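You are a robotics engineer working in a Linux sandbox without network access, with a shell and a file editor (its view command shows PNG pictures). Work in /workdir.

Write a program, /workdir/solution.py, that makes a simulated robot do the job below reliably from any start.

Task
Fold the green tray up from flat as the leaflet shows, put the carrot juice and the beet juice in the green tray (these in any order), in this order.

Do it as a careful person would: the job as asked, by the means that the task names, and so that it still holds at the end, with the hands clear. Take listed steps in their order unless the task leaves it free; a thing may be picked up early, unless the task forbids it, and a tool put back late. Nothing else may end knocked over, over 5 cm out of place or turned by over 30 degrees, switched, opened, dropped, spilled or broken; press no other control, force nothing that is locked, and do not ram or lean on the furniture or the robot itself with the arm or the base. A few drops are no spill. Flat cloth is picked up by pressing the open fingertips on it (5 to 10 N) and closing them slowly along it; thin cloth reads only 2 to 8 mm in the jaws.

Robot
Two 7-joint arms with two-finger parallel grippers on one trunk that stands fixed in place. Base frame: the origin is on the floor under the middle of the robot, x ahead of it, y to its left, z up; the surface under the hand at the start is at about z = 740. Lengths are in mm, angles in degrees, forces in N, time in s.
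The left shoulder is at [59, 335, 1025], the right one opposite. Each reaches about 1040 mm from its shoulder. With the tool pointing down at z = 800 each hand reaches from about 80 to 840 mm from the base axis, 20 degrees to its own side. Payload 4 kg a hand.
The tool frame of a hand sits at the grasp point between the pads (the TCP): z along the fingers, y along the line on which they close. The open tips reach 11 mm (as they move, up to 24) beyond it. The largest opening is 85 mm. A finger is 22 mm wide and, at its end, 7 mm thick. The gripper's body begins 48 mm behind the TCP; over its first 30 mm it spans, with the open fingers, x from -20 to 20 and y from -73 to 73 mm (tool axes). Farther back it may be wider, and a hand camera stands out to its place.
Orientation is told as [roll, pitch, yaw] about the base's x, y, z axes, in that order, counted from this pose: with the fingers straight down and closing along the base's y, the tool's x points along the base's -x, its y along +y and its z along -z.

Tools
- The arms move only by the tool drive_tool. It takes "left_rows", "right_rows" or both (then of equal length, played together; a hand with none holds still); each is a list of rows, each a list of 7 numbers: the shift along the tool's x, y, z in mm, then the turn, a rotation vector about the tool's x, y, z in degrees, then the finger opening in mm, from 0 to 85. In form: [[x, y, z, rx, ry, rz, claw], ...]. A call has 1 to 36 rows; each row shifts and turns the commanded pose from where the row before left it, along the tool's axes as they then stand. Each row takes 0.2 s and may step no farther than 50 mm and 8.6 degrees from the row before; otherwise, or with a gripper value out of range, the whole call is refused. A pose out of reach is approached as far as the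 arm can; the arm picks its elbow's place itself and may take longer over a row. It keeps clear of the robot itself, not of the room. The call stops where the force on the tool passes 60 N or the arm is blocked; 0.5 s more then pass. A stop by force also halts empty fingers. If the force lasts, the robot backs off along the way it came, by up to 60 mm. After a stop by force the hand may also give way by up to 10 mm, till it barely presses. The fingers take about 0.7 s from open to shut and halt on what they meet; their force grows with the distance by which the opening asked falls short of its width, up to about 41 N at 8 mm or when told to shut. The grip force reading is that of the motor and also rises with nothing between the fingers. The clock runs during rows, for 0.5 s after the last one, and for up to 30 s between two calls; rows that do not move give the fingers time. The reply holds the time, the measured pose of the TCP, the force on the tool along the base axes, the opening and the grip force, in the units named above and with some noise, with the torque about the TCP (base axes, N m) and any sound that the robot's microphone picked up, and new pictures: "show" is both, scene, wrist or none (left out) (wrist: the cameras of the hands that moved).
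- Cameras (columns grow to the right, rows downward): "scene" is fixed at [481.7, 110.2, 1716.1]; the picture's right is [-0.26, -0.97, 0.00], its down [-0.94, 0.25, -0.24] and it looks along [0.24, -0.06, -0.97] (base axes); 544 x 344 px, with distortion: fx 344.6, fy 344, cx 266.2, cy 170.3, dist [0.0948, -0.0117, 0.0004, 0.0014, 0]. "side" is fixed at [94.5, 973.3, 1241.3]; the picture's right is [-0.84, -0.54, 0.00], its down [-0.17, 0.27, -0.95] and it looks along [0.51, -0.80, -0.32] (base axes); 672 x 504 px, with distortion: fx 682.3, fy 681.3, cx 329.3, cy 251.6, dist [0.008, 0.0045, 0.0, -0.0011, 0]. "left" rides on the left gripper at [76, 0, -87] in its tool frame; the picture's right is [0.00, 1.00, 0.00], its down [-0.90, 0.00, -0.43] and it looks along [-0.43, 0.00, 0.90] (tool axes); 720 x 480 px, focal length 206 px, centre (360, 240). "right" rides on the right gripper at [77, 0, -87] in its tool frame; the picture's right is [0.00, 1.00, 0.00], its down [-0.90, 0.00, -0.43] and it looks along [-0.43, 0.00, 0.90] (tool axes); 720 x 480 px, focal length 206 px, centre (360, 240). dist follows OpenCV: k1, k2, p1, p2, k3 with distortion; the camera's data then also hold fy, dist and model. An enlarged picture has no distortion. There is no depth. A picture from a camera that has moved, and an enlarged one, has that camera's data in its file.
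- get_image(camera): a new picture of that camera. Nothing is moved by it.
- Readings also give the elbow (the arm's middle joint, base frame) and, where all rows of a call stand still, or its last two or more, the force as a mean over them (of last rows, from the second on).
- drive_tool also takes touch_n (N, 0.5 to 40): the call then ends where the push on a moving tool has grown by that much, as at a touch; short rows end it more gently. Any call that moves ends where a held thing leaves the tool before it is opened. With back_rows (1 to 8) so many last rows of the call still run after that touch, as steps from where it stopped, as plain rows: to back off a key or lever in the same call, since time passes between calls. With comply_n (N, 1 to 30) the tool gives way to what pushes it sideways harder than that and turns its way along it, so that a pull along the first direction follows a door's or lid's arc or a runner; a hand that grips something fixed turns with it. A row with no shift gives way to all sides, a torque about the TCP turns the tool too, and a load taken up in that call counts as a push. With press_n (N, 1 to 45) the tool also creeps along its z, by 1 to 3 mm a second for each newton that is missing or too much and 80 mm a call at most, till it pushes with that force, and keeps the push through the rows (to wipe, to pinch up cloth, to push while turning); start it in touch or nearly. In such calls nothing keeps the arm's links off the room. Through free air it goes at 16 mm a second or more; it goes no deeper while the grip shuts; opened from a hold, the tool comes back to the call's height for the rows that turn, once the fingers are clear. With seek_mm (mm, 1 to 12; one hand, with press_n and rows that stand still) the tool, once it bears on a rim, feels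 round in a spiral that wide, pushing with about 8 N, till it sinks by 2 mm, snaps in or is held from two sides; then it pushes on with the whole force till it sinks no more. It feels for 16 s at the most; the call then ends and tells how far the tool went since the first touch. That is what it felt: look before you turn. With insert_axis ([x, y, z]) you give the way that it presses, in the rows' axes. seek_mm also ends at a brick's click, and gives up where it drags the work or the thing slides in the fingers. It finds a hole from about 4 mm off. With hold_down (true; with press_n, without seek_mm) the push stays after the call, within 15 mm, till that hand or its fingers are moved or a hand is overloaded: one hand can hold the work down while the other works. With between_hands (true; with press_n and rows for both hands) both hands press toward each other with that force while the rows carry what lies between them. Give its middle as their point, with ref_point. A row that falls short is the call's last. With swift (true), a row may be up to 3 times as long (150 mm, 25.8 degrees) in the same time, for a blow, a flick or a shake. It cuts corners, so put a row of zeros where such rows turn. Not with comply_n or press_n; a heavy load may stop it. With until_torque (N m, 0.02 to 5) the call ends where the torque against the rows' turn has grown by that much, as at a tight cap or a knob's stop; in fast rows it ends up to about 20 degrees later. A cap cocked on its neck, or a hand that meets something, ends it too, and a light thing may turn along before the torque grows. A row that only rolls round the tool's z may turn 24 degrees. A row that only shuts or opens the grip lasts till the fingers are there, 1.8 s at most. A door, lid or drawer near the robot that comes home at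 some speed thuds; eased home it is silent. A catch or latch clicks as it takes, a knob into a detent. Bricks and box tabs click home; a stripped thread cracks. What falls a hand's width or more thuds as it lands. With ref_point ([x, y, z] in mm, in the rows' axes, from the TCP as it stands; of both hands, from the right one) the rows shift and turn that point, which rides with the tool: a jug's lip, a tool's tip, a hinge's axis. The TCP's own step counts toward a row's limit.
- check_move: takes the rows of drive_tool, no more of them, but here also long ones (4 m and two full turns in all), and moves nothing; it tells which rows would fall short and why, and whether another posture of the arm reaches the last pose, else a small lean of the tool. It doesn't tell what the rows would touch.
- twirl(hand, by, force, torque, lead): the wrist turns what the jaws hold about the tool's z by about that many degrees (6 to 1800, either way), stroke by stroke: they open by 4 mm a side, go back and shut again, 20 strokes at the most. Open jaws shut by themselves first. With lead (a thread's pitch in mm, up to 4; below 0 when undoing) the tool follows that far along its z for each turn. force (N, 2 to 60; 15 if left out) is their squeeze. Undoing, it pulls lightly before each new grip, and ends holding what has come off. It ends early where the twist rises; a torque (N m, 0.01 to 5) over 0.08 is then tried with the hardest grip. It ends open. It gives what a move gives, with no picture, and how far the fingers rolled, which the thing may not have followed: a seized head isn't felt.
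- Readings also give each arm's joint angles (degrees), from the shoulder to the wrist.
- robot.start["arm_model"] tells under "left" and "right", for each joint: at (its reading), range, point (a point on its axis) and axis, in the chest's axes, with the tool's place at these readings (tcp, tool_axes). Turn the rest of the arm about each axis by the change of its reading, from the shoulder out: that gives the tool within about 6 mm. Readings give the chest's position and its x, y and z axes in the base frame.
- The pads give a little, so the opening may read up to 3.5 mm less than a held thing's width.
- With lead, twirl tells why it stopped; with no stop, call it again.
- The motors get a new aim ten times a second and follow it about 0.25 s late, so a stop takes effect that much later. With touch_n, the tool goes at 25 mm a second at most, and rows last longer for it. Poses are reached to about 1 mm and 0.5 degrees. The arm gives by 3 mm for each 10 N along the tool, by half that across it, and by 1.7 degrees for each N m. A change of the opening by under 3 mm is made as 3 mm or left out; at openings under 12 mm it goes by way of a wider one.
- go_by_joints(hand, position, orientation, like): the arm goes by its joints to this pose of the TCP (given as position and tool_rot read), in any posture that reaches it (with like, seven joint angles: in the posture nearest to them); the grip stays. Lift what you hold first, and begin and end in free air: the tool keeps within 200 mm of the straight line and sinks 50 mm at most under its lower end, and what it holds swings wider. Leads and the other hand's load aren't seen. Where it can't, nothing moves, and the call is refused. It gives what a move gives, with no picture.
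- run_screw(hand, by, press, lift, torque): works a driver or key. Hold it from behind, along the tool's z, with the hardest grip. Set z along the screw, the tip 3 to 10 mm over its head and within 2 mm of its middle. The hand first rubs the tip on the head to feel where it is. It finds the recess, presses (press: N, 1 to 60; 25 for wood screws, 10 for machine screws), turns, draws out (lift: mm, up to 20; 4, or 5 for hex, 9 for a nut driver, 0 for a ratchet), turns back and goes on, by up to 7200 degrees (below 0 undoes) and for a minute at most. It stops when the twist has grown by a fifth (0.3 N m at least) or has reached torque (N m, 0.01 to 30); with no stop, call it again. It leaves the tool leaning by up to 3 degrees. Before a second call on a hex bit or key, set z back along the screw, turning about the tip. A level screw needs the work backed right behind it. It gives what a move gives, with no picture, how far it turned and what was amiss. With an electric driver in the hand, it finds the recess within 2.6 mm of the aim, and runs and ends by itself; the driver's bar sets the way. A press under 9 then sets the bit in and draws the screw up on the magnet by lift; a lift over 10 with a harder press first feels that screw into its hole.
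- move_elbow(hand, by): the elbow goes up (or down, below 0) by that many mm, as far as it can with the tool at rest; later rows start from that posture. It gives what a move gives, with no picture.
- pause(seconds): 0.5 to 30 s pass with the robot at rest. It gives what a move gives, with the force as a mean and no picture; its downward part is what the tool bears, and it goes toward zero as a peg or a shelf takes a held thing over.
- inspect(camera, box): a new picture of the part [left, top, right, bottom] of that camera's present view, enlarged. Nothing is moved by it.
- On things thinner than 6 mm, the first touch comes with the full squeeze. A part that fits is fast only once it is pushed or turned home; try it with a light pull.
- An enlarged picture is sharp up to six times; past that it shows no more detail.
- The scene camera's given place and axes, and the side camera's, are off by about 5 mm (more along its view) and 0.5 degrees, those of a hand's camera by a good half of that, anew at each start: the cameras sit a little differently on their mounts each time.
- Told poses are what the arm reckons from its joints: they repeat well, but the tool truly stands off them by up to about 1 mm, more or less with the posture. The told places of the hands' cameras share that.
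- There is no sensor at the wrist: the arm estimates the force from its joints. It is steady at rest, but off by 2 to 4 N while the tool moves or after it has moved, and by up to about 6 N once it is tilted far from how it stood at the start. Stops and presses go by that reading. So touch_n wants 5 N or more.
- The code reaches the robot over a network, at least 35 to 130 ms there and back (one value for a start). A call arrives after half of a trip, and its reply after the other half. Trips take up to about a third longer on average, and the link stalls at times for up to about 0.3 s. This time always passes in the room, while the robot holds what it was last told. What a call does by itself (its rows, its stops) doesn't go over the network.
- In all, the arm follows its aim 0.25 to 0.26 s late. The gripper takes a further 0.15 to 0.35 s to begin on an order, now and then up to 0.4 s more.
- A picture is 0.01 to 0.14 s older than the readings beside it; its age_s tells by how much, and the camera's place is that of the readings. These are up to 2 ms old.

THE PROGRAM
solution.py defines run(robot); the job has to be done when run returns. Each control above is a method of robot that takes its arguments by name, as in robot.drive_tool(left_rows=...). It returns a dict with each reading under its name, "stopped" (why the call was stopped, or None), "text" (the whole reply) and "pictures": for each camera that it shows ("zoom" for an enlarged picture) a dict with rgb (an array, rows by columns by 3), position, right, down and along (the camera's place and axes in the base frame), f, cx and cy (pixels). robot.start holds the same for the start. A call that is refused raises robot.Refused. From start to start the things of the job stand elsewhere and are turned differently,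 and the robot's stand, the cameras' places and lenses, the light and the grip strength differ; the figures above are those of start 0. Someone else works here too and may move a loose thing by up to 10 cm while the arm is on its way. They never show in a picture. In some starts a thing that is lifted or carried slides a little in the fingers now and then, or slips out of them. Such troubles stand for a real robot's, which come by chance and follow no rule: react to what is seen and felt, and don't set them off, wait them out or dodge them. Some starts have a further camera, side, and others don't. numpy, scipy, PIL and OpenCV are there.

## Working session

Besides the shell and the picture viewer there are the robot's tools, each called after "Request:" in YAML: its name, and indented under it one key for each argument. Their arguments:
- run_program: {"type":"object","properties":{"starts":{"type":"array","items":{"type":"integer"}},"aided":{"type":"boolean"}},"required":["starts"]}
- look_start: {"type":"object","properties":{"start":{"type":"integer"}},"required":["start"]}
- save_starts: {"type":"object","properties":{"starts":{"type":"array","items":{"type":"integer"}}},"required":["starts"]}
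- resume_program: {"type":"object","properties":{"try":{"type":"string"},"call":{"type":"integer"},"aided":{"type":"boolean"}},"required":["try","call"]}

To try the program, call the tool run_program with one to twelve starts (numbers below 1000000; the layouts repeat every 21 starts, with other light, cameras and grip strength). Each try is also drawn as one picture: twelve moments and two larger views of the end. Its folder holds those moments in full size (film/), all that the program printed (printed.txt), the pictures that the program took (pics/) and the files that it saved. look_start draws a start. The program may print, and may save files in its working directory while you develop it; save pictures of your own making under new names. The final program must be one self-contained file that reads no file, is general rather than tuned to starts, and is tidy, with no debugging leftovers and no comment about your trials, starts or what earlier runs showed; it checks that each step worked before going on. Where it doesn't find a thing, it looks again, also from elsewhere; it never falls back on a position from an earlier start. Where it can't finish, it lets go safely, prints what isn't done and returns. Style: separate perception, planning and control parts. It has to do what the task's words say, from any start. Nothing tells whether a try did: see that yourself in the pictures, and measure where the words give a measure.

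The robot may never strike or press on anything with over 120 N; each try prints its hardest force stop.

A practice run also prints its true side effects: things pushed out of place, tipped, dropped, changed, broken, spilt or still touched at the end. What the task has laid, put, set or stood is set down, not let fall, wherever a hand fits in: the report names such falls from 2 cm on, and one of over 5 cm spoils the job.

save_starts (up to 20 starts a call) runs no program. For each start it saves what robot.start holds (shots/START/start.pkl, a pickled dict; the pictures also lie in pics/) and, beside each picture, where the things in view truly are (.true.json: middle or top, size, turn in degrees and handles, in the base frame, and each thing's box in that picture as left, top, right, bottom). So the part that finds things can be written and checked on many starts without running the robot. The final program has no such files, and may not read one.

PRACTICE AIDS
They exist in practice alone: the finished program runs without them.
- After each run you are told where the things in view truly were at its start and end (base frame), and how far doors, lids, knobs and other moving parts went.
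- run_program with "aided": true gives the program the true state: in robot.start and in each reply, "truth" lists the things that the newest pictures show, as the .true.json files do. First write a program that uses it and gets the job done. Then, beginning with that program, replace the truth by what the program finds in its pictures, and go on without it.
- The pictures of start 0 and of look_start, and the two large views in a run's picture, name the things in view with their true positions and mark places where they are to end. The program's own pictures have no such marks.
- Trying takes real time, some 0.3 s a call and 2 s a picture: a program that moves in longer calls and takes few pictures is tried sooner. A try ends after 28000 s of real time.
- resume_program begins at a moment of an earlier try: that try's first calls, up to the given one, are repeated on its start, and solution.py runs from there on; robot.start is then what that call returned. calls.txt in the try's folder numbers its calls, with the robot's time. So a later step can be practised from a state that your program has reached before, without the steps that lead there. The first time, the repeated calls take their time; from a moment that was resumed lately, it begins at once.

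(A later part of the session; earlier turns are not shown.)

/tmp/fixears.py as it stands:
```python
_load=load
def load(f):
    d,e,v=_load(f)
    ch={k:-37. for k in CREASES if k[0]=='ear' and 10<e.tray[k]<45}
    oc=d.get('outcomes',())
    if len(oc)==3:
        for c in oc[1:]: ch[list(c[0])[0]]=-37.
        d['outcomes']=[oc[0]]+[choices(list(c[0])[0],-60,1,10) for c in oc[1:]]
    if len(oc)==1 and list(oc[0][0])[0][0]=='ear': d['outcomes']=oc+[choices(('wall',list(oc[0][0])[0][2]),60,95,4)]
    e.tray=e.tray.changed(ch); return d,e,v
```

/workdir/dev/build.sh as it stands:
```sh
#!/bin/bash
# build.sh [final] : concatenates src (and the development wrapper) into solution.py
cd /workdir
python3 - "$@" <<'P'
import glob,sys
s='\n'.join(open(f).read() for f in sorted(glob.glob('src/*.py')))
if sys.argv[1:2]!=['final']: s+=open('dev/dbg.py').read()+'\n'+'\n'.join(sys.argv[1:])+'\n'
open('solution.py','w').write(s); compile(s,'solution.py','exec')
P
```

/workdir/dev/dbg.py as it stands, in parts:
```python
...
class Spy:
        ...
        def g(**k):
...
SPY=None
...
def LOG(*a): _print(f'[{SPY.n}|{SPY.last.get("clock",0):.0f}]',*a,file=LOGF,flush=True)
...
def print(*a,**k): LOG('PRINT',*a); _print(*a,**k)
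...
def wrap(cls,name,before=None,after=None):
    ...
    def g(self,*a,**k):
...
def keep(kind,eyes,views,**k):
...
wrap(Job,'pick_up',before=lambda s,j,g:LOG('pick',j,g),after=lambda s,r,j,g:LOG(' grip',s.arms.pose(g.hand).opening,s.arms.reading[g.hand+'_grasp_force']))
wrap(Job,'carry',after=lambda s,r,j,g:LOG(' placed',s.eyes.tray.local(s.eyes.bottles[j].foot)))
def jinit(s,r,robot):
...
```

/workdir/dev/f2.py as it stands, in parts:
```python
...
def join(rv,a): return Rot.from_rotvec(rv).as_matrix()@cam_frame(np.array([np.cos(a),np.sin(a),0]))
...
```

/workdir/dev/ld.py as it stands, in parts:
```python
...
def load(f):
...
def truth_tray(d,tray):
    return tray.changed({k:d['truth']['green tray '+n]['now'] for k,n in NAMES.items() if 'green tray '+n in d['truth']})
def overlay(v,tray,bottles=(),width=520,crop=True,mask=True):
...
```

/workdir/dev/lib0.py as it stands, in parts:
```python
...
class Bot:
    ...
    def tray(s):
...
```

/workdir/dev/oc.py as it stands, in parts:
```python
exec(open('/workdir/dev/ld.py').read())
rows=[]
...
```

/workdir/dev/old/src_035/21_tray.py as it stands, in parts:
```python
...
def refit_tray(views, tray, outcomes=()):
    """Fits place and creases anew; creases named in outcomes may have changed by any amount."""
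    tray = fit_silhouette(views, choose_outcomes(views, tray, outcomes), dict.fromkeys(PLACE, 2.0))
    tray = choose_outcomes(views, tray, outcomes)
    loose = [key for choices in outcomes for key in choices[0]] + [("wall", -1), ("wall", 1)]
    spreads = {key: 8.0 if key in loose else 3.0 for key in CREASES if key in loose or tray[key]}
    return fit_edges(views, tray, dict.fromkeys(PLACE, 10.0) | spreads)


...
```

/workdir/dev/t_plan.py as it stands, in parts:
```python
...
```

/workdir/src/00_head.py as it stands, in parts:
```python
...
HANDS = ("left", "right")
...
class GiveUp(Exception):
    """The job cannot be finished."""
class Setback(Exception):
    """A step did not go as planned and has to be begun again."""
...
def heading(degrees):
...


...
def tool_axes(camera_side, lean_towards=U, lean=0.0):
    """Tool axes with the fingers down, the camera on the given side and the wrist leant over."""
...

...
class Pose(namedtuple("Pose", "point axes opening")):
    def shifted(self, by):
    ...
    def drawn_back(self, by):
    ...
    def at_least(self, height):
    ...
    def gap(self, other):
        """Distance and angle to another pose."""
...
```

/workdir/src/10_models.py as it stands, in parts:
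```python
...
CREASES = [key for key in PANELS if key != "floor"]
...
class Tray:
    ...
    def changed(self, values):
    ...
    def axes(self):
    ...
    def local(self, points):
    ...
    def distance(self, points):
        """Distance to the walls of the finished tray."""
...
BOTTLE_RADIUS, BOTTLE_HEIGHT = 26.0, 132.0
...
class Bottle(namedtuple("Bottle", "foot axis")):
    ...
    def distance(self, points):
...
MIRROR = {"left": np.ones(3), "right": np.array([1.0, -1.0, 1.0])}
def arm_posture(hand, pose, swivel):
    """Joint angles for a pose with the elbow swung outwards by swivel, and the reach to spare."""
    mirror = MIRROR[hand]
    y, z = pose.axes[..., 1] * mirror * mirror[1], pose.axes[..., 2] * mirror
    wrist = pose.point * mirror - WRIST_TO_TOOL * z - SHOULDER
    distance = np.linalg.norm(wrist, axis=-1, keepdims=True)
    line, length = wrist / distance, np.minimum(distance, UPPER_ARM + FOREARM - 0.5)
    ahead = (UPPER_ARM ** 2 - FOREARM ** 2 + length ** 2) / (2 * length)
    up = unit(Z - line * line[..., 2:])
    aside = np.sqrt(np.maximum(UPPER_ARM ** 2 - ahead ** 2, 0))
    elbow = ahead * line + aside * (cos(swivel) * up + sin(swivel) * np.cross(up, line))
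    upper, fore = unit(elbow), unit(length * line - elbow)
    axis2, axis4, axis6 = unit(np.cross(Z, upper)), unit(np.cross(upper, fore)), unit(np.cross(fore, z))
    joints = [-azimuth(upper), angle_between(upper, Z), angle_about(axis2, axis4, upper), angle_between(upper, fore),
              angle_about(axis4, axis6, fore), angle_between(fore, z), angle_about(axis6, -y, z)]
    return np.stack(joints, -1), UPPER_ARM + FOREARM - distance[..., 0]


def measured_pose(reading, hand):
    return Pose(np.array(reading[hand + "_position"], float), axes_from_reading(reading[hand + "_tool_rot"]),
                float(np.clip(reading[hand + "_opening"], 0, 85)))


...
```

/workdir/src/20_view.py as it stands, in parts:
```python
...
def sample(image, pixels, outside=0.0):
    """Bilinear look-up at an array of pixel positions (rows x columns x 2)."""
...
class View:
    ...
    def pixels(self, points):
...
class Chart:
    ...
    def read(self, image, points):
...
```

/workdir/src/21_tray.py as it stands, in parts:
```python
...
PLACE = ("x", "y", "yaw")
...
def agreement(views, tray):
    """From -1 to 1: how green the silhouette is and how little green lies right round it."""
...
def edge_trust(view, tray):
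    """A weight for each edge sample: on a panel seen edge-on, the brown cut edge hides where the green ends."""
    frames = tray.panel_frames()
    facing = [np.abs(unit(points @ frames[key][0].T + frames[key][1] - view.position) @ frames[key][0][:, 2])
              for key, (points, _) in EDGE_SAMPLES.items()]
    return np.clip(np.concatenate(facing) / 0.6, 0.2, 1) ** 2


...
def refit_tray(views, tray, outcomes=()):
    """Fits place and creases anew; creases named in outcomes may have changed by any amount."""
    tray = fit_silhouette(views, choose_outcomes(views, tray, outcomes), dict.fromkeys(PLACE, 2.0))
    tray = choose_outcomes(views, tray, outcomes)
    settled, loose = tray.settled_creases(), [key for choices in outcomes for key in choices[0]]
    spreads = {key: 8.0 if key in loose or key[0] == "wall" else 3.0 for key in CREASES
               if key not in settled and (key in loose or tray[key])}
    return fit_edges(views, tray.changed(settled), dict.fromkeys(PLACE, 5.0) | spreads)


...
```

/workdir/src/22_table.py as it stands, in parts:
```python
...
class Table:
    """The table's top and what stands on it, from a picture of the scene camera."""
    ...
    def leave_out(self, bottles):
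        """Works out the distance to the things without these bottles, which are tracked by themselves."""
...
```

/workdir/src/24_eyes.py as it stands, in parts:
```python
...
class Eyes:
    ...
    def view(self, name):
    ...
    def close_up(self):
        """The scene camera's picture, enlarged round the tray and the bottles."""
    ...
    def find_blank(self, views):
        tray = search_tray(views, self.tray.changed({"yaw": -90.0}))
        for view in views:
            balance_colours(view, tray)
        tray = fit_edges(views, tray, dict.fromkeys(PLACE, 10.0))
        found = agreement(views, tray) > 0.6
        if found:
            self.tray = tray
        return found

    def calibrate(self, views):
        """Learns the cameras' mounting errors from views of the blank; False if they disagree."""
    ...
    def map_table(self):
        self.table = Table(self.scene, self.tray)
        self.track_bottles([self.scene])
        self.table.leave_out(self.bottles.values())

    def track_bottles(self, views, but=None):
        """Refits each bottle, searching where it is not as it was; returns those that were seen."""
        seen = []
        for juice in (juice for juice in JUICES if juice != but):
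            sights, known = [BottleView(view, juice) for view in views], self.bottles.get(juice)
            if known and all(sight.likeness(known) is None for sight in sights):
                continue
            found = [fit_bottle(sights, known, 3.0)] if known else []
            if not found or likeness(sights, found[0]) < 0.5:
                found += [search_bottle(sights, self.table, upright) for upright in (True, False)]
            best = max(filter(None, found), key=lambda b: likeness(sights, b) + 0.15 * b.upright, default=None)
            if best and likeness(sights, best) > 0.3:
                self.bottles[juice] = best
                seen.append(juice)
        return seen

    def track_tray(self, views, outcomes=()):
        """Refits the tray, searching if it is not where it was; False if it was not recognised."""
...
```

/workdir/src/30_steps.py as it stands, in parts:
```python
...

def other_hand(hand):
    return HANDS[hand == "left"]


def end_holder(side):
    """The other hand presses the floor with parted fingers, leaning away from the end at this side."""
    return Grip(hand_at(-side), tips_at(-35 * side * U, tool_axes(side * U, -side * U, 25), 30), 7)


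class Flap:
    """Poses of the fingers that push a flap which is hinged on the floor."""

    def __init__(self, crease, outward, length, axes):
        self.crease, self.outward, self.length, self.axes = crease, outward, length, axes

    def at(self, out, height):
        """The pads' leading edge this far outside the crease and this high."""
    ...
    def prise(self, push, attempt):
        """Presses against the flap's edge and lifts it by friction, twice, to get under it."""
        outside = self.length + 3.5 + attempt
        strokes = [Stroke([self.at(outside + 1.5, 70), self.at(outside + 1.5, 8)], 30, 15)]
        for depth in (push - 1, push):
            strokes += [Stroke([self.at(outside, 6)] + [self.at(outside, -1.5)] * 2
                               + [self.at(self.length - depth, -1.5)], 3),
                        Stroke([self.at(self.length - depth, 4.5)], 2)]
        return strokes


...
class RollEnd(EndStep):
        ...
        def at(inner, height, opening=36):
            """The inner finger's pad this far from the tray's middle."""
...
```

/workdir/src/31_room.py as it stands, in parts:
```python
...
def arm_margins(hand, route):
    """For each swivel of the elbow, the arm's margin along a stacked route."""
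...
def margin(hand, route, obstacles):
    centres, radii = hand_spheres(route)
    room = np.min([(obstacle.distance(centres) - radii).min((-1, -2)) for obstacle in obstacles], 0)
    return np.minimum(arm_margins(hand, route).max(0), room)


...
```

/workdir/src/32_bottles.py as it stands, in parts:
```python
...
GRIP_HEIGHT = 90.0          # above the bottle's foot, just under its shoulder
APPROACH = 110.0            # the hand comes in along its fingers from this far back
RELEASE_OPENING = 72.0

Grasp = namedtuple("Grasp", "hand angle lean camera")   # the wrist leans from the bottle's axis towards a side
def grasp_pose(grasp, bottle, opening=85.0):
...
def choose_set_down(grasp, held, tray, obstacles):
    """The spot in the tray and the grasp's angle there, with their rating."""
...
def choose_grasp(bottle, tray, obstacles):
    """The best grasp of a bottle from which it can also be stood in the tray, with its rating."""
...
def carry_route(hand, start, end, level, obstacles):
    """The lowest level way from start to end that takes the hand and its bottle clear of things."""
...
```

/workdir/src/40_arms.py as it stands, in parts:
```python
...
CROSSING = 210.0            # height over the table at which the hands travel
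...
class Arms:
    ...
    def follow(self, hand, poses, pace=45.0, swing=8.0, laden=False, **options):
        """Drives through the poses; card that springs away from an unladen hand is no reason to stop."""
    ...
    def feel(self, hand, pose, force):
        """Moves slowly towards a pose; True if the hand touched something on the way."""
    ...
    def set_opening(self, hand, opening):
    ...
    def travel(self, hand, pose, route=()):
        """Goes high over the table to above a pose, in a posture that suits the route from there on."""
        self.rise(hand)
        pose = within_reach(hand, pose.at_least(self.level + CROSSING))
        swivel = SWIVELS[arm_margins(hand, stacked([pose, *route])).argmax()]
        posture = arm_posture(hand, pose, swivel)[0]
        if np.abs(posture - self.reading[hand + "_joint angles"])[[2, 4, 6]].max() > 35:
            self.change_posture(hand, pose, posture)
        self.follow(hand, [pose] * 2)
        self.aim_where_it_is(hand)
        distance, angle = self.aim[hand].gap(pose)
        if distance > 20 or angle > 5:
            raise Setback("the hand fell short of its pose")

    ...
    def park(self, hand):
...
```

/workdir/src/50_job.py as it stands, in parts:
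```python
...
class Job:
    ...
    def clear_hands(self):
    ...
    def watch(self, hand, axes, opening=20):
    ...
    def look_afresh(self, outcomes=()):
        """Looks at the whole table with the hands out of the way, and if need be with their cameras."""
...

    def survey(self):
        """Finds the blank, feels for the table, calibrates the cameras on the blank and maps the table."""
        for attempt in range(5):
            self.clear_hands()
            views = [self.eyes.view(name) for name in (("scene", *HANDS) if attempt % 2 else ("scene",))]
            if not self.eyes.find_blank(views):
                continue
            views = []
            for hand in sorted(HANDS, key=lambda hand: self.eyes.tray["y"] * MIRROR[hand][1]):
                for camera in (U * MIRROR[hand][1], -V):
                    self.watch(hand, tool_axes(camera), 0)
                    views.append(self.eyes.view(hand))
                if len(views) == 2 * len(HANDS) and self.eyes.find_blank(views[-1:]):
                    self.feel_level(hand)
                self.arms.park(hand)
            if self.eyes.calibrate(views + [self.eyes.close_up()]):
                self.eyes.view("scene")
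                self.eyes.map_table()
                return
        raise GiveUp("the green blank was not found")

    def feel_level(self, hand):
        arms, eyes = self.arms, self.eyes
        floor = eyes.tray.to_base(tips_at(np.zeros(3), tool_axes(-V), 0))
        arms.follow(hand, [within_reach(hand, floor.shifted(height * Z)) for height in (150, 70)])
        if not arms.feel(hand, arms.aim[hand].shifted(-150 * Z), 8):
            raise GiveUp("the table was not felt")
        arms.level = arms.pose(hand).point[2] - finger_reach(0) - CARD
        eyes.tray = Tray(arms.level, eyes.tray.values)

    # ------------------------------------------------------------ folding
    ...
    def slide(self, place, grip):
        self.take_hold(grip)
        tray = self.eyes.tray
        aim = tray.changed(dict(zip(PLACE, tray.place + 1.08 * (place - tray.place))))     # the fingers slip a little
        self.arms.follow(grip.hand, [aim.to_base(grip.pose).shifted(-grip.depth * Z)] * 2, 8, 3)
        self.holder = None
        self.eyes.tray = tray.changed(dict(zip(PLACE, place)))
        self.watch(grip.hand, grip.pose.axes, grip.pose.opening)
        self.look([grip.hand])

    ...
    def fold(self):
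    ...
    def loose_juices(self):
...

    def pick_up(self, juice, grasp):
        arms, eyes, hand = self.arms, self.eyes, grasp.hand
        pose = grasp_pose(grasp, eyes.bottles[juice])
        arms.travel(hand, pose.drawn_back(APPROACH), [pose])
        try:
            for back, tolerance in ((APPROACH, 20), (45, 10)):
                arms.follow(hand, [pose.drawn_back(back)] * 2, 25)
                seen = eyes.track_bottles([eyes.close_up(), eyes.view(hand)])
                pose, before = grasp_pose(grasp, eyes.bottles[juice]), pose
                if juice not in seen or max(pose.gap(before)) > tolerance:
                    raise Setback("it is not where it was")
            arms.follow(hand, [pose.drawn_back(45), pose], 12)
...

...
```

```bash
cd /workdir && cat > /tmp/e5.py <<'E'
exec(open('/workdir/dev/ld.py').read())
for f,i,side,u in (('runs/035_start21/look_468_tray.pkl',0,-1,20),('runs/035_start21/look_468_tray.pkl',0,1,20),('runs/035_start25/look_230_tray.pkl',1,-1,-40),('runs/035_start25/look_230_tray.pkl',1,1,-40),('runs/035_start25/look_239_tray.pkl',1,1,0),('runs/035_start25/look_239_tray.pkl',1,-1,0)):
    d,e,views=load(f); g=d['truth']['green tray']; true=np.array([*g['centre'][:2],(g['yaw']+180)%180-180])
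    tt=truth_tray(d,e.tray).changed(dict(zip(PLACE,true))); v=views[i]
    P=lambda vv,z:tt.origin+tt.axes@[u,side*vv,z]
    vs=np.arange(40,72,1.5); px=np.array([np.mean([v.pixels(P(a,52)+k*tt.axes[:,0]) for k in (0,)],0) for a in vs])
    acc=np.mean([sample(v.picture['rgb'].astype(np.float32),np.array([v.pixels(P(a,52)+k*tt.axes[:,0]) for a in vs])[None])[0] for k in range(-10,11,2)],0)
    print(f[-25:],side,'floor edge at v~',vs[np.argmin(np.linalg.norm(px-v.pixels(P(55.7,0)),axis=1))]); print(' '.join(f'{a:.0f}:{int(r)},{int(g)},{int(b)}' for a,(r,g,b) in zip(vs,acc)))
E
python3 /tmp/e5.py
```

```text
start21/look_468_tray.pkl -1 floor edge at v~ 61.0
40:44,70,55 42:43,69,55 43:43,69,54 44:43,69,54 46:42,67,53 48:43,68,53 49:42,66,52 50:42,65,52 52:42,64,51 54:51,63,47 55:78,78,60 56:59,68,48 58:111,126,105 60:63,78,57 61:80,87,68 62:123,117,98 64:125,115,95 66:131,120,100 67:136,125,104 68:139,127,105 70:144,132,110 72:147,135,113
start21/look_468_tray.pkl 1 floor edge at v~ 44.5
40:40,63,50 42:39,60,48 43:39,58,47 44:27,44,32 46:30,47,34 48:31,49,35 49:33,52,38 50:37,58,42 52:42,64,47 54:45,68,50 55:46,72,52 56:52,74,55 58:56,64,46 60:93,87,67 61:158,148,125 62:149,138,115 64:152,140,116 66:155,144,120 67:159,148,124 68:160,149,127 70:161,151,128 72:163,153,130
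start25/look_230_tray.pkl -1 floor edge at v~ 49.0
40:44,70,50 42:40,65,46 43:38,62,43 44:36,57,41 46:36,56,41 48:36,54,39 49:16,34,20 50:11,30,15 52:13,32,16 54:16,37,19 55:19,41,21 56:25,36,14 58:131,119,88 60:114,99,70 61:140,128,99 62:140,128,98 64:139,127,97 66:143,131,100 67:145,133,101 68:146,134,102 70:148,136,103 72:148,136,102
start25/look_230_tray.pkl 1 floor edge at v~ 43.0
40:51,78,56 42:46,71,51 43:42,66,46 44:43,68,48 46:44,70,49 48:45,72,50 49:51,80,58 50:56,88,63 52:61,94,68 54:66,100,73 55:69,103,76 56:74,105,77 58:85,99,70 60:118,112,80 61:175,158,122 62:190,170,131 64:184,164,124 66:185,165,125 67:183,163,122 68:184,163,122 70:184,163,121 72:185,164,121
start25/look_239_tray.pkl 1 floor edge at v~ 44.5
40:61,91,68 42:59,87,65 43:55,80,60 44:47,72,52 46:48,75,53 48:50,79,56 49:56,88,63 50:63,98,71 52:68,106,77 54:69,109,79 55:74,113,82 56:93,114,83 58:113,107,73 60:181,162,124 61:189,168,127 62:187,165,124 64:187,165,124 66:188,167,125 67:190,170,127 68:193,172,129 70:196,174,131 72:199,177,134
start25/look_239_tray.pkl -1 floor edge at v~ 43.0
40:54,82,59 42:50,76,56 43:47,70,51 44:26,47,30 46:15,37,19 48:18,39,21 49:21,43,24 50:23,47,27 52:25,50,29 54:28,53,31 55:30,56,33 56:32,56,32 58:52,63,36 60:101,92,62 61:170,152,118 62:205,186,148 64:201,181,144 66:207,188,149 67:209,191,151 68:211,192,153 70:212,193,153 72:214,195,154
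```

```bash
cd /workdir && python3 - <<'E'
def sub(p,a,b):
    s=open(p).read(); assert s.count(a)==1,(p,a,s.count(a)); open(p,'w').write(s.replace(a,b))
p='src/21_tray.py'
sub(p,"return np.clip(np.concatenate(facing) / 0.6, 0.2, 1) ** 2","return 0.3 * np.clip(np.concatenate(facing) / 0.6, 0.2, 1) ** 2")
sub(p,'''spreads = {key: 8.0 if key in loose or key[0] == "wall" else 3.0 for key in CREASES''','''spreads = {key: 8.0 if key in loose else 3.0 for key in CREASES''')
E
python3 dev/t_track.py /tmp/fixears.py 'runs/035_*/look_*_tray.pkl'
```

```text
035_start21 bias [-0.3 -0.3 -0.1] n 47
   look_066 O 2 True 0.95 [ 1.  -0.2 -0.4] prior [-0.  -3.5 -1.1] RFE=1/-38
   look_302 O 3 True 0.99 [-0.5  2.  -0.2] prior [ 2.7  1.6 -0. ]
   look_426 O 3 True 0.96 [ 1.1  2.3 -0.2] prior [-1.6  0.1  0.2]
   look_432   1 True 0.93 [1.2 3.3 0. ] prior [ 0.7  2.1 -0.2]
   look_446   2 True 0.93 [-0.1  4.6  2.3] prior [2.  4.4 0.3]
   look_454   1 True 0.88 [1.  4.1 0. ] prior [ 6.3  7.5 -0.1]
   look_468   2 True 0.62 [1.2 7.6 0. ] prior [5.8 6.1 0.5]
   look_475   1 True 0.78 [1.  4.7 0.3] prior [ 5.9  7.9 -0.2]
035_start25 bias [ 0.5 -0.1  0.5] n 30
   look_239   2 True 0.95 [ 0.   3.5 -2.1] prior [-0.9  4.5 -0.7]
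   look_301   1 True 0.92 [0.1 2.6 0.6] prior [ 0.9 -0.9 -0. ]
   look_323   1 True 0.88 [0.1 2.1 0.3] prior [-0.5  0.1  0.2]
   look_337   2 True 0.77 [-0.4 -0.   0.2] prior [0.6 4.  1.2]
   look_345   1 True 0.79 [-0.1  2.2  0.8] prior [-0.2  0.4  0.2]
035_start30 bias [ 0.8  0.1 -0.1] n 31
   look_293   1 True 0.97 [-0.1  2.3 -0.2] prior [ 0.1  1.6 -0.1]
   look_307   2 True 0.96 [-0.1  2.1 -0.1] prior [-0.3  2.9 -0.4]
   look_315   1 True 0.95 [-0.1  2.1 -0.3] prior [ 0.1  3.3 -0.2]
035_start33 bias [-0.4  1.  -0.2] n 45
   look_366 O 3 True 0.96 [-3.1  0.4  0. ] prior [-3.   1.1  0.2]
   look_463   1 True 0.72 [ 0.3  1.4 -0.2] prior [ 0.5  0.9 -0.1]
035_start37 bias [-0.6 -0.4  0.1] n 36
   look_089   2 True 0.94 [-1.8 -0.   0.4] prior [1.2 0.5 0.9]
   look_395   2 True 0.91 [-0.  -1.8 -0.2] prior [ 1.1 -0.7 -0.2]
   look_403   1 True 0.83 [ 0.4 -0.2  0.3] prior [ 1.8 -0.6  0.2]
035_start40 bias [-0.1 -1.3  0.1] n 37
   look_285   2 True 0.95 [ 0.4  3.2 -1. ] prior [-4.5 -1.1  0. ]
   look_403   1 True 0.84 [0.7 0.1 0.4] prior [0.2 0.5 0.5]
rms [0.67, 1.08, 0.42] max [3.1 7.6 2.3] time 0.9
```

```bash
cd /workdir && cat > dev/sub.py <<'E'
def sub(p,a,b):
    p='/workdir/src/'+p if '/' not in p else p
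    s=open(p).read(); assert s.count(a)==1,(p,a,s.count(a)); open(p,'w').write(s.replace(a,b))
E
python3 - <<'E'
exec(open('/workdir/dev/sub.py').read())
sub('10_models.py','''def measured_pose(reading, hand):''','''def other_hand(hand):
    return HANDS[hand == "left"]


def parking_pose(hand, opening=0.0):
    """Where an idle hand waits, out of the other's way and of the scene camera's view."""
    return Pose([410, 330, 1020] * MIRROR[hand], tool_axes(heading(-135) * MIRROR[hand]), opening)


def distance_to_parked(hand, points):
    """Distance to a column round a parked hand and its wrist."""
    x, y, z = np.moveaxis(points - parking_pose(hand).point, -1, 0)
    return np.sqrt(x ** 2 + y ** 2 + (z - 85).clip(None, 0) ** 2) - 120


def measured_pose(reading, hand):''')
sub('30_steps.py','''def other_hand(hand):
    return HANDS[hand == "left"]


''','')
sub('30_steps.py',"outside = self.length + 3.5 + attempt","outside = self.length + 6 + 1.5 * min(attempt, 2)")
sub('30_steps.py',"self.at(outside + 1.5, 70), self.at(outside + 1.5, 8)","self.at(outside, 70), self.at(outside, 8)")
sub('31_room.py','''    room = np.min([(obstacle.distance(centres) - radii).min((-1, -2)) for obstacle in obstacles], 0)
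    return np.minimum(arm_margins(hand, route).max(0), room)
''','''    distances = [obstacle.distance(centres) for obstacle in obstacles] + [distance_to_parked(other_hand(hand), centres)]
    return np.minimum(arm_margins(hand, route).max(0), (np.min(distances, 0) - radii).min((-1, -2)))
''')
sub('40_arms.py','''        mirror = MIRROR[hand]
        spot = Pose([410, 330, self.level + 280] * mirror, tool_axes(heading(-135) * mirror), self.aim[hand].opening)
''','''        spot = parking_pose(hand, self.aim[hand].opening)
''')
sub('40_arms.py','''        if np.abs(posture - self.reading[hand + "_joint angles"])[[2, 4, 6]].max() > 35:
''','''        free = self.aim[hand].point[2] > self.level + CROSSING - 20      # a change of posture swings the hand about
        if free and np.abs(posture - self.reading[hand + "_joint angles"])[[2, 4, 6]].max() > 35:
''')
sub('24_eyes.py','''        self.table = Table(self.scene, self.tray)
        self.track_bottles([self.scene])
        self.table.leave_out(self.bottles.values())

    def track_bottles(self, views, but=None):''','''        self.table = Table(self.scene, self.tray)
        self.track_bottles([self.scene])

    def track_bottles(self, views, but=None):''')
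sub('24_eyes.py','''                self.bottles[juice] = best
''','''                if not known:
                    self.table.leave_out([best])
                self.bottles[juice] = best
''')
sub('24_eyes.py','''        found = agreement(views, tray) > 0.6
        if found:
            self.tray = tray
        return found
'''+'', '''@@''') if False else None
s=open('/workdir/src/24_eyes.py').read()
i=s.rindex('agreement(views, tray) > 0.6'); s=s[:i]+'agreement(views, tray) > 0.5'+s[i+len('agreement(views, tray) > 0.6'):]
open('/workdir/src/24_eyes.py','w').write(s)
sub('50_job.py','''        aim = tray.changed(dict(zip(PLACE, tray.place + 1.08 * (place - tray.place))))     # the fingers slip a little
''','''        move = (place - tray.place) * [1.16, 1.16, 1.7]     # the fingers slip on the card
        aim = tray.changed(dict(zip(PLACE, tray.place + np.clip(move, [-250, -250, -36], [250, 250, 36]))))
''')
E
grep -h "slid" runs/035_*/log.txt | cut -c1-110
```

```text
[25|49] slide [630.1  41.8 -64.4] -> [546.1 197.8 -94.4] left
[38|71]  slid [543.5 173.  -81.1] err[-0.5  1.  -0.1]
[120|237] slide [549.2 174.2 -78.9] -> [561.2 150.2 -83.9] left
[137|266]  slid [561.2 154.6 -81.6] err[-0.8  0.6  0.4]
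[137|266] slide [561.2 154.6 -81.6] -> [549.2 178.6 -86.6] left
[149|280]  slid [550.3 173.2 -84.6] err[-0.7  0.2  0.4]
[149|280] slide [550.3 173.2 -84.6] -> [562.3 149.2 -89.6] left
[161|293]  slid [562.6 153.4 -87.5] err[-0.4  1.4 -0.5] FW=82/81
[161|293] slide [562.6 153.4 -87.5] -> [550.6 141.4 -87.5] left
[173|307]  slid [552.4 142.8 -87.5] err[-0.6  0.8 -0.5]
[329|559] slide [552.6 142.7 -89.2] -> [564.6 190.7 -84.2] left
[346|586]  slid [566.3 184.6 -86.9] err[-0.7 -0.4  0.1]
[24|70] slide [451.6 -18.  -35.1] -> [ 475.6 -114.   -25.1] left
[37|93]  slid [ 468.8 -111.5  -26.6] err[ 0.8 -0.5  0.4]
[24|48] slide [ 646.    14.1 -101.5] -> [610.   86.1 -96.5] left
[37|68]  slid [610.9  78.5 -98.7] err[-0.1 -0.5  0.3]
[66|119] slide [615.1  80.2 -99.3] -> [603.1 104.2 -94.3] left
[80|140]  slid [604.1  98.7 -96.4] err[ 0.1 -1.3 -0.4]
[24|70] slide [ 556.1 -123.3  -26.3] -> [ 484.1 -111.3  -26.3] left
[37|90]  slid [ 494.5 -114.6  -26.6] err[-0.5  1.4  0.4]
[125|270] slide [ 497.6 -113.9  -25.4] -> [ 473.6 -149.9  -25.4] left
[142|310]  slid [ 477.6 -149.3  -25.2] err[-0.4  0.7 -0.2] RBE=39/-38
[288|581] slide [ 466.6 -145.9  -25. ] -> [ 442.6 -121.9  -25. ] left
[304|604]  slid [ 446.6 -126.7  -25. ] err[ 0.6  1.3 -0. ] RBE=96/92
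[24|45] slide [547.2 -13.  -74.3] -> [523.2 -25.  -79.3] left
[37|66]  slid [525.2 -24.3 -78. ] err[0.2 0.7 0. ]
[25|45] slide [641.1 -21.1 -90.2] -> [605.1  86.9 -95.2] left
[38|67]  slid [606.3  72.5 -93.8] err[-0.7  0.5  0.2]
[277|478] slide [600.7  81.7 -90.9] -> [600.7  45.7 -95.9] left
[293|502]  slid [597.8  50.5 -92.7] err[-2.2  0.5  0.3] LOW=88/90
```

```bash
cd /workdir && python3 - <<'E'
exec(open('/workdir/dev/sub.py').read())
p='src/50_job.py'; s=open(p).read()
i=s.index('    def survey(self):'); j=s.index('    def feel_level(self, hand):')
s=s[:i]+'''    def survey(self):
        """Finds the blank, feels for the table, calibrates the cameras on the blank and maps the table."""
        eyes = self.eyes
        for attempt in range(6):
            try:
                self.clear_hands()
                views = [eyes.view(name) for name in (("scene", *HANDS) if attempt % 2 else ("scene",))]
                if eyes.find_blank(views) and eyes.calibrate(self.views_of_blank()):
                    eyes.map_table()
                    return
            except Setback as setback:
                print(f"Could not survey the table yet: {setback}.")
        raise GiveUp("the green blank was not found")

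    def views_of_blank(self):
        """Two views from each hand, the nearer of which also feels for the table, and one from above."""
        eyes, views = self.eyes, []
        farther, nearer = sorted(HANDS, key=lambda hand: eyes.tray["y"] * MIRROR[hand][1])
        for hand in (farther, nearer):
            for camera in (U * MIRROR[hand][1], -V):
                self.watch(hand, tool_axes(camera), 0)
                views.append(eyes.view(hand))
            if hand == nearer:
                if not eyes.find_blank(views[-1:]):
                    raise Setback("the blank is not where it was")
                self.feel_level(hand)
            self.arms.park(hand)
        return views + [eyes.close_up()]

'''+s[j:]
s=s.replace('raise GiveUp("the table was not felt")','raise Setback("the table was not felt")')
i=s.index('    def pick_up(self, juice, grasp):')
s=s[:i]+'''    def holding_bottle(self, hand):
        return GRIP_OPENING + 2.5 < self.arms.pose(hand).opening < 2 * BOTTLE_RADIUS + 6

    def pick_up(self, juice, grasp):
        """Closes in on a bottle, looking at it twice on the way, and grips it."""
        arms, eyes, hand = self.arms, self.eyes, grasp.hand
        pose = grasp_pose(grasp, eyes.bottles[juice])
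        arms.travel(hand, pose.drawn_back(APPROACH), [pose])
        try:
            for back, tolerance in ((APPROACH, 20), (45, 10)):
                arms.follow(hand, [pose.drawn_back(back)] * 2, 25)
                seen = eyes.track_bottles([eyes.close_up(), eyes.view(hand)])
                pose, before = grasp_pose(grasp, eyes.bottles[juice]), pose
                if juice not in seen or max(pose.gap(before)) > tolerance:
                    raise Setback("it is not where it was")
            arms.follow(hand, [pose.drawn_back(45), pose], 12)
            arms.set_opening(hand, GRIP_OPENING)
            if not self.holding_bottle(hand):
                raise Setback("the fingers did not shut on its body")
        except Setback:
            arms.set_opening(hand, 85)
            arms.follow(hand, [arms.aim[hand].drawn_back(60)], 20)
            raise

    def bring_over_tray(self, juice, grasp):
        """Carries the bottle to above a free spot, following the tray if that is moved; returns the pose for the spot."""
        arms, eyes, hand = self.arms, self.eyes, grasp.hand
        for _ in range(3):
            tray, obstacles = eyes.tray, eyes.obstacles(but=juice)
            rating, turned, spot = choose_set_down(grasp, arms.aim[hand], tray, obstacles)
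            if rating < HOPELESS:
                break
            goal = grasp_pose(turned, spot, GRIP_OPENING)
            lifted, over = carry_route(hand, arms.aim[hand], goal, arms.level, obstacles)
            arms.follow(hand, [arms.aim[hand].at_least(arms.level + GRIP_HEIGHT + 20), lifted], 15, laden=True)
            arms.follow(hand, [over], 25, 6, laden=True)
            eyes.bottles[juice] = Bottle(over.point - GRIP_HEIGHT * Z, Z)
            views = [eyes.close_up(), eyes.view(other_hand(hand))]
            eyes.track_bottles(views, but=juice)
            eyes.track_tray(views)
            if np.abs(eyes.tray.place - tray.place).max() < 12:
                return goal._replace(point=eyes.tray.origin + eyes.tray.axes @ tray.local(goal.point))
        raise Setback("there is no good spot for it")

    def set_down(self, hand, pose):
        """Lowers the bottle till it bears on something, and lets go if that is at the right height."""
        arms = self.arms
        arms.follow(hand, [pose.at_least(arms.aim[hand].point[2])], 25, 6, laden=True)
        height = np.inf
        for force in (6, 8, 10):    # a touch high up counts only if it is felt there again
            touched = arms.feel(hand, pose.shifted(-8 * Z), force)
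            height, before = arms.pose(hand).point[2] - pose.point[2], height
            if not touched or height < 5 or before - height < 3:
                break
        if not self.holding_bottle(hand):
            raise Setback("it slipped out of the fingers")
        if height > 35:
            raise Setback("something is in the way under it")
        arms.set_opening(hand, RELEASE_OPENING)
        arms.follow(hand, [arms.aim[hand].drawn_back(APPROACH)], 20)

    def move_bottle(self, juice, grasp):
        """Stands a bottle in the tray, or else puts it back where it was."""
        arms, hand = self.arms, grasp.hand
        self.pick_up(juice, grasp)
        start, bottle = arms.aim[hand], self.eyes.bottles[juice]
        try:
            goal = self.bring_over_tray(juice, grasp)
            self.set_down(hand, goal)
            bottle = Bottle(goal.point - GRIP_HEIGHT * Z, Z)
        except Setback:
            if self.holding_bottle(hand):
                way = carry_route(hand, arms.aim[hand], start, arms.level, self.eyes.obstacles(but=juice))
                arms.follow(hand, way, 25, 6, laden=True)
                self.set_down(hand, start)
            raise
        finally:
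            self.eyes.bottles[juice] = bottle

    def fill(self):
        eyes = self.eyes
        for _ in range(10):
            try:
                self.look_afresh()
                choices = [(*choose_grasp(eyes.bottles[juice], eyes.tray, eyes.obstacles(but=juice)), juice)
                           for juice in self.loose_juices() if juice in eyes.bottles]
                if not choices:
                    return
                rating, grasp, juice = max(choices, key=lambda choice: choice[0])
                if rating < HOPELESS:
                    raise GiveUp(f"the {juice} juice cannot be reached")
                self.move_bottle(juice, grasp)
            except Setback as setback:
                print(f"Could not put the juice in the tray yet: {setback}.")
                if any(self.holding_bottle(hand) for hand in HANDS):
                    raise GiveUp("the bottle cannot be set down anywhere") from setback

    def unfinished(self):
        return [step.name for step in self.steps] + [f"put the {juice} juice in the tray"
                                                     for juice in self.loose_juices()]


def run(robot):
    job = Job(robot)
    try:
        job.survey()
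        job.fold()
        job.fill()
    except (GiveUp, robot.Refused) as trouble:
        print(f"Stopped: {trouble}.")
    try:
        job.clear_hands()
    except (Setback, robot.Refused) as trouble:
        print(f"The hands are not clear: {trouble}.")
    unfinished = job.unfinished()
    print("Not done: " + "; ".join(unfinished) + "." if unfinished else "The tray is folded and holds both juices.")
'''
open(p,'w').write(s)
sub('32_bottles.py','''RELEASE_OPENING = 72.0
''','''GRIP_OPENING, RELEASE_OPENING = 2 * BOTTLE_RADIUS - 9, 72.0
HOPELESS = -30.0            # a grasp or a spot that is rated lower is not tried
''')
sub('24_eyes.py','''        self.table = Table(self.scene, self.tray)
''','''        self.table = Table(self.view("scene"), self.tray)
''')
sub('/workdir/dev/dbg.py',"""wrap(Job,'carry',after=lambda s,r,j,g:LOG(' placed',s.eyes.tray.local(s.eyes.bottles[j].foot)))""",
"""wrap(Job,'move_bottle',after=lambda s,r,j,g:LOG(' placed',s.eyes.tray.local(s.eyes.bottles[j].foot)))
def inhand(s,r,j,g):
    v=s.eyes.view(g.hand); keep('held',s.eyes,[v,s.eyes.close_up()],juice=j,grasp=tuple(g)); t=SPY.truth.get(j+' juice'); p=s.arms.pose(g.hand)
    if t: LOG(' held',np.array(t['centre'])-(p.point-(GRIP_HEIGHT-66)*Z),t['tilt'],p.opening)
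wrap(Job,'bring_over_tray',after=inhand)
wrap(Arms,'feel',after=lambda s,r,h,p,f:JOB.steps or LOG(' feel',r,f'{s.pose(h).point[2]-p.point[2]-8:.1f}',s.reading[h+'_force']))""")
E
python3 dev/t_plan.py 2>&1 | cut -c1-200
```

```text
0 [622.  36. -65.] ->[550. 144. -90.]l r-14 l-13 r-14 r-14 l-14 l-14 l-14 l-14 l+14 l-14 r-14 ->[550. 120. -90.]l r-14 r-14 r-14 1s
1 [678. -48. -76.] ->[570. -96. -86.]r r-14 r-14 r-14 r-14 l-14 l-14 l-14 l-14 l+14 l-14 r-14 r-14 r-14 r-14 1s
2 [573. -20. -35.] ->[549. -44. -30.]l r+14 r+14 r+14 r+14 l-14 l-14 l-14 l-14 l+14 l-14 r+14 r+14 r-14 r-14 1s
3 [626. 101. -85.] ->[554.  77. -90.]l r-14 l-13 r-14 r-14 l-14 l-14 l-14 l-14 l+14 l-14 r-14 r-14 r-12 r-14 1s
4 [446. -20. -35.] ->[398. -92. -35.]l l-10 l-13 r+14 r+14 l-14 l-14 l-14 l-14 l+13 l-14 r+14 r+14 ->[ 410. -116.  -40.]l r-14 r+14 1s
5 [ 629.  168. -122.] ->[557.  60. -97.]l l-13 r-14 r-14 r-14 l-14 l-14 l-14 l-14 l+14 l-14 r-14 r-14 r-14 r-14 1s
6 [ 654.  174. -111.] ->[570.  90. -96.]l r-14 l-13 r-14 r-14 l-14 l-14 l-14 l-14 l+14 l+14 r-14 r-14 r-14 r-14 1s
7 [ 561. -113.  -81.] ->[ 465. -101.  -66.]l r-12 l-13 r-14 r+14 l-14 l-14 l-14 l-14 l+11 l-14 r-14 r+14 r-14 r+9 1s
8 [645.   4. -85.] ->[ 549.   76. -100.]l r-14 r-14 r-14 r-14 l-14 l-14 l-14 l-14 l+14 l+14 r-14 r-14 r-14 r-14 1s
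9 [ 650.   17. -101.] ->[602.  77. -96.]l l-13 l+13 r-14 r-14 l-14 l+14 l-14 l+14 l+14 l+14 r-14 ->[614.  29. -96.]l r-14 r-14 r-14 2s
10 [664. -45. -62.] ->[640.  15. -62.]l r+14 l-7 r+14 ->[616. -57. -77.]l r+14 l-14 l-14 l-14 l-14 l+14 l-14 r-14 r+14 ->[640.  -9. -87.]l r-14 r-14 1s
11 [676.  50. -87.] ->[568.  98. -92.]l r-14 l-13 r-14 r-14 l-14 l-14 l-14 l-14 l+14 l-14 r-14 r-14 r-14 r-14 1s
12 [ 547. -130.  -26.] ->[475. -46. -46.]l l-13 l-13 r+14 ->[ 499. -118.  -61.]l r+14 l-14 l-14 l-14 l-14 l+14 l-14 r-14 r+14 r-14 r+14 1s
13 [629. -74. -64.] ->[593. -14. -64.]l r-14 l-13 r+14 ->[ 605. -122.  -44.]l r-8 l-14 l-14 l+14 l-14 l+14 l-14 r+14 r-8 r-13 r+14 1s
14 [ 656. -116.  -56.] ->[608. -80. -46.]r r+14 l-13 r+14 ->[ 608. -116.  -41.]l r-7 l-14 l-14 l+14 l-14 l+14 l-14 r+14 r+14 r-8 ->[608. -56. -51.]l r+14 1s
15 [ 660.  -54. -100.] ->[ 600.   -6. -100.]l l-10 r-9 r-14 r-14 l-14 l+14 l-14 l+14 l+14 l+14 r-14 r-14 r-14 r-14 0s
16 [550. -18. -75.] ->[562. -54. -80.]l r-8 l-9 r-14 ->[550.  42. -80.]l r-14 l-14 l-14 l-14 l-14 l+14 l-14 r+14 r-14 r-14 r-14 1s
17 [603. -15. -93.] ->[543. -75. -83.]l r-14 r-14 r-14 r-14 l-14 l-14 l-14 l-14 l+14 l-14 r-14 r-14 r-14 r-14 1s
18 [665.  79. -97.] ->[557.  79. -92.]l r-14 l-13 r-14 r-14 l-14 l-14 l-14 l-14 l+14 l-14 r-14 r-14 r-14 r-14 1s
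19 [642. -27. -90.] ->[618. 105. -65.]l r+14 ->[618.   9. -60.]l l-13 r+14 ->[594. -39. -70.]l r+14 l-14 l-14 l-14 l-14 l+14 l-14 ->[582.  45. -85.]l r-14 r-14 r-14 r-14 2s
20 [635. 118. -82.] ->[551. 118. -92.]l r-14 l-13 r-14 r-14 l-14 l-14 l-14 l-14 l+14 l-14 r-14 r-14 r-14 r-14 1s
```

```bash
cd /workdir && python3 - <<'E'
exec(open('/workdir/dev/sub.py').read())
sub('50_job.py','''        except Setback:
            if self.holding_bottle(hand):
                way = carry_route(hand, arms.aim[hand], start, arms.level, self.eyes.obstacles(but=juice))
                arms.follow(hand, way, 25, 6, laden=True)
                self.set_down(hand, start)
            raise
        finally:
            self.eyes.bottles[juice] = bottle
''','''        except Setback:
            if self.holding_bottle(hand):
                self.put_back(juice, hand, start)
            else:
                arms.set_opening(hand, RELEASE_OPENING)
            raise
        finally:
            self.eyes.bottles[juice] = bottle

    def put_back(self, juice, hand, pose):
        arms = self.arms
        try:
            way = carry_route(hand, arms.aim[hand], pose, arms.level, self.eyes.obstacles(but=juice))
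            arms.follow(hand, way, 25, 6, laden=True)
            self.set_down(hand, pose)
        except Setback as setback:
            if self.holding_bottle(hand):
                raise GiveUp(f"the {juice} juice cannot be set down") from setback
''')
sub('50_job.py','''                if any(self.holding_bottle(hand) for hand in HANDS):
                    raise GiveUp("the bottle cannot be set down anywhere") from setback
''','')
sub('50_job.py',"* [1.16, 1.16, 1.7]","* [1.17, 1.17, 1.7]")
E
dev/build.sh && python3 -m pyflakes solution.py 2>&1 | head; cat /tmp/fake.py | head -60
```

```text
python3.13: No module named pyflakes
# dry run against a fake robot that only integrates rows and always shows the start pictures
import pickle,sys,os
os.makedirs('/tmp/fk',exist_ok=True); os.chdir('/tmp/fk')
exec(open('/workdir/solution.py').read()); SAVE=False
class R:
    class Refused(Exception): pass
    def __init__(s):
        s.start=pickle.load(open('/workdir/shots/8/start.pkl','rb')); s.r={k:v for k,v in s.start.items() if k!='pictures'}
    def set(s,h,p):
        s.r=dict(s.r); s.r[h+'_position']=p.point.tolist(); s.r[h+'_tool_rot']=reading_from_axes(p.axes).tolist(); s.r[h+'_opening']=p.opening
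        s.r[h+'_joint angles']=arm_posture(h,p,25)[0].tolist(); s.r[h+'_force']=[0,0,12. if p.point[2]<762 else 0]
    def drive_tool(s,touch_n=None,**k):
        (h,rows),=k.items(); h=h[:-5]; p=measured_pose(s.r,h); assert len(rows)<=36; st=None
        for r in rows:
            assert np.linalg.norm(r[:3])<=50 and np.linalg.norm(r[3:6])<=8.6 and 0<=r[6]<=85
            p=Pose(p.point+p.axes@r[:3],p.axes@Rotation.from_rotvec(r[3:6],degrees=True).as_matrix(),r[6])
        if touch_n and p.point[2]<750: p=p.at_least(765.6); st='as much as was asked'
        if p.opening==43: p=p.opened(51)
        s.set(h,p); return dict(s.r,stopped=st)
    def go_by_joints(s,hand,position,orientation,like):
        s.set(hand,Pose(np.array(position),axes_from_reading(orientation),s.r[hand+'_opening'])); return s.r
    def get_image(s,camera): return dict(pictures={camera:s.start['pictures'][camera]},text='',stopped=None)
    def inspect(s,camera,box): return dict(pictures={'zoom':s.start['pictures'][camera]},text='',stopped=None)
_tt=Eyes.track_tray
def tt(s,v,o=()):
    t=s.tray; _tt(s,v,o); s.tray=t; return True
Eyes.track_tray=tt
_c=Eyes.calibrate
def c(s,v):
    _c(s,v); s.find_blank([s.scene]); return True
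Eyes.calibrate=c
_fb=Eyes.find_blank
Eyes.find_blank=lambda s,v:_fb(s,[s.scene])
_tb=Eyes.track_bottles
def tb(s,v,but=None):
    if not s.bottles: _tb(s,v)
    return list(JUICES)
Eyes.track_bottles=tb
run(R())
```

```bash
cd /workdir && cp /tmp/fake.py dev/fake.py && time python3 dev/fake.py | tail -20; tail -12 /tmp/fk/log.txt | cut -c1-160
```

```text
The tray is folded and holds both juices.
[268|0]  tray -0.28 [561.2 102.5 -89.7]
[272|0]  feel False -8.0 [0, 0, 0]
[274|0]  placed [47.   0.   1.6]
[278|0]  tray -0.19 [561.2 102.5 -89.7]
[278|0] pick carrot Grasp(hand='left', angle=np.float64(120.0), lean=np.float64(45.0), camera=1)
[288|0]  grip 51.0 0.1
[292|0]  tray -0.43 [561.2 102.5 -89.7]
[296|0]  feel False -8.0 [0, 0, 0]
[298|0]  placed [-47.   -0.    1.6]
[302|0]  tray -0.19 [561.2 102.5 -89.7]
[302|0] PRINT The tray is folded and holds both juices.
[302|0] end [561.2 102.5 -89.7] real 34s cpu 34s
real	0m33.952s
user	0m34.047s
sys	0m0.079s
```

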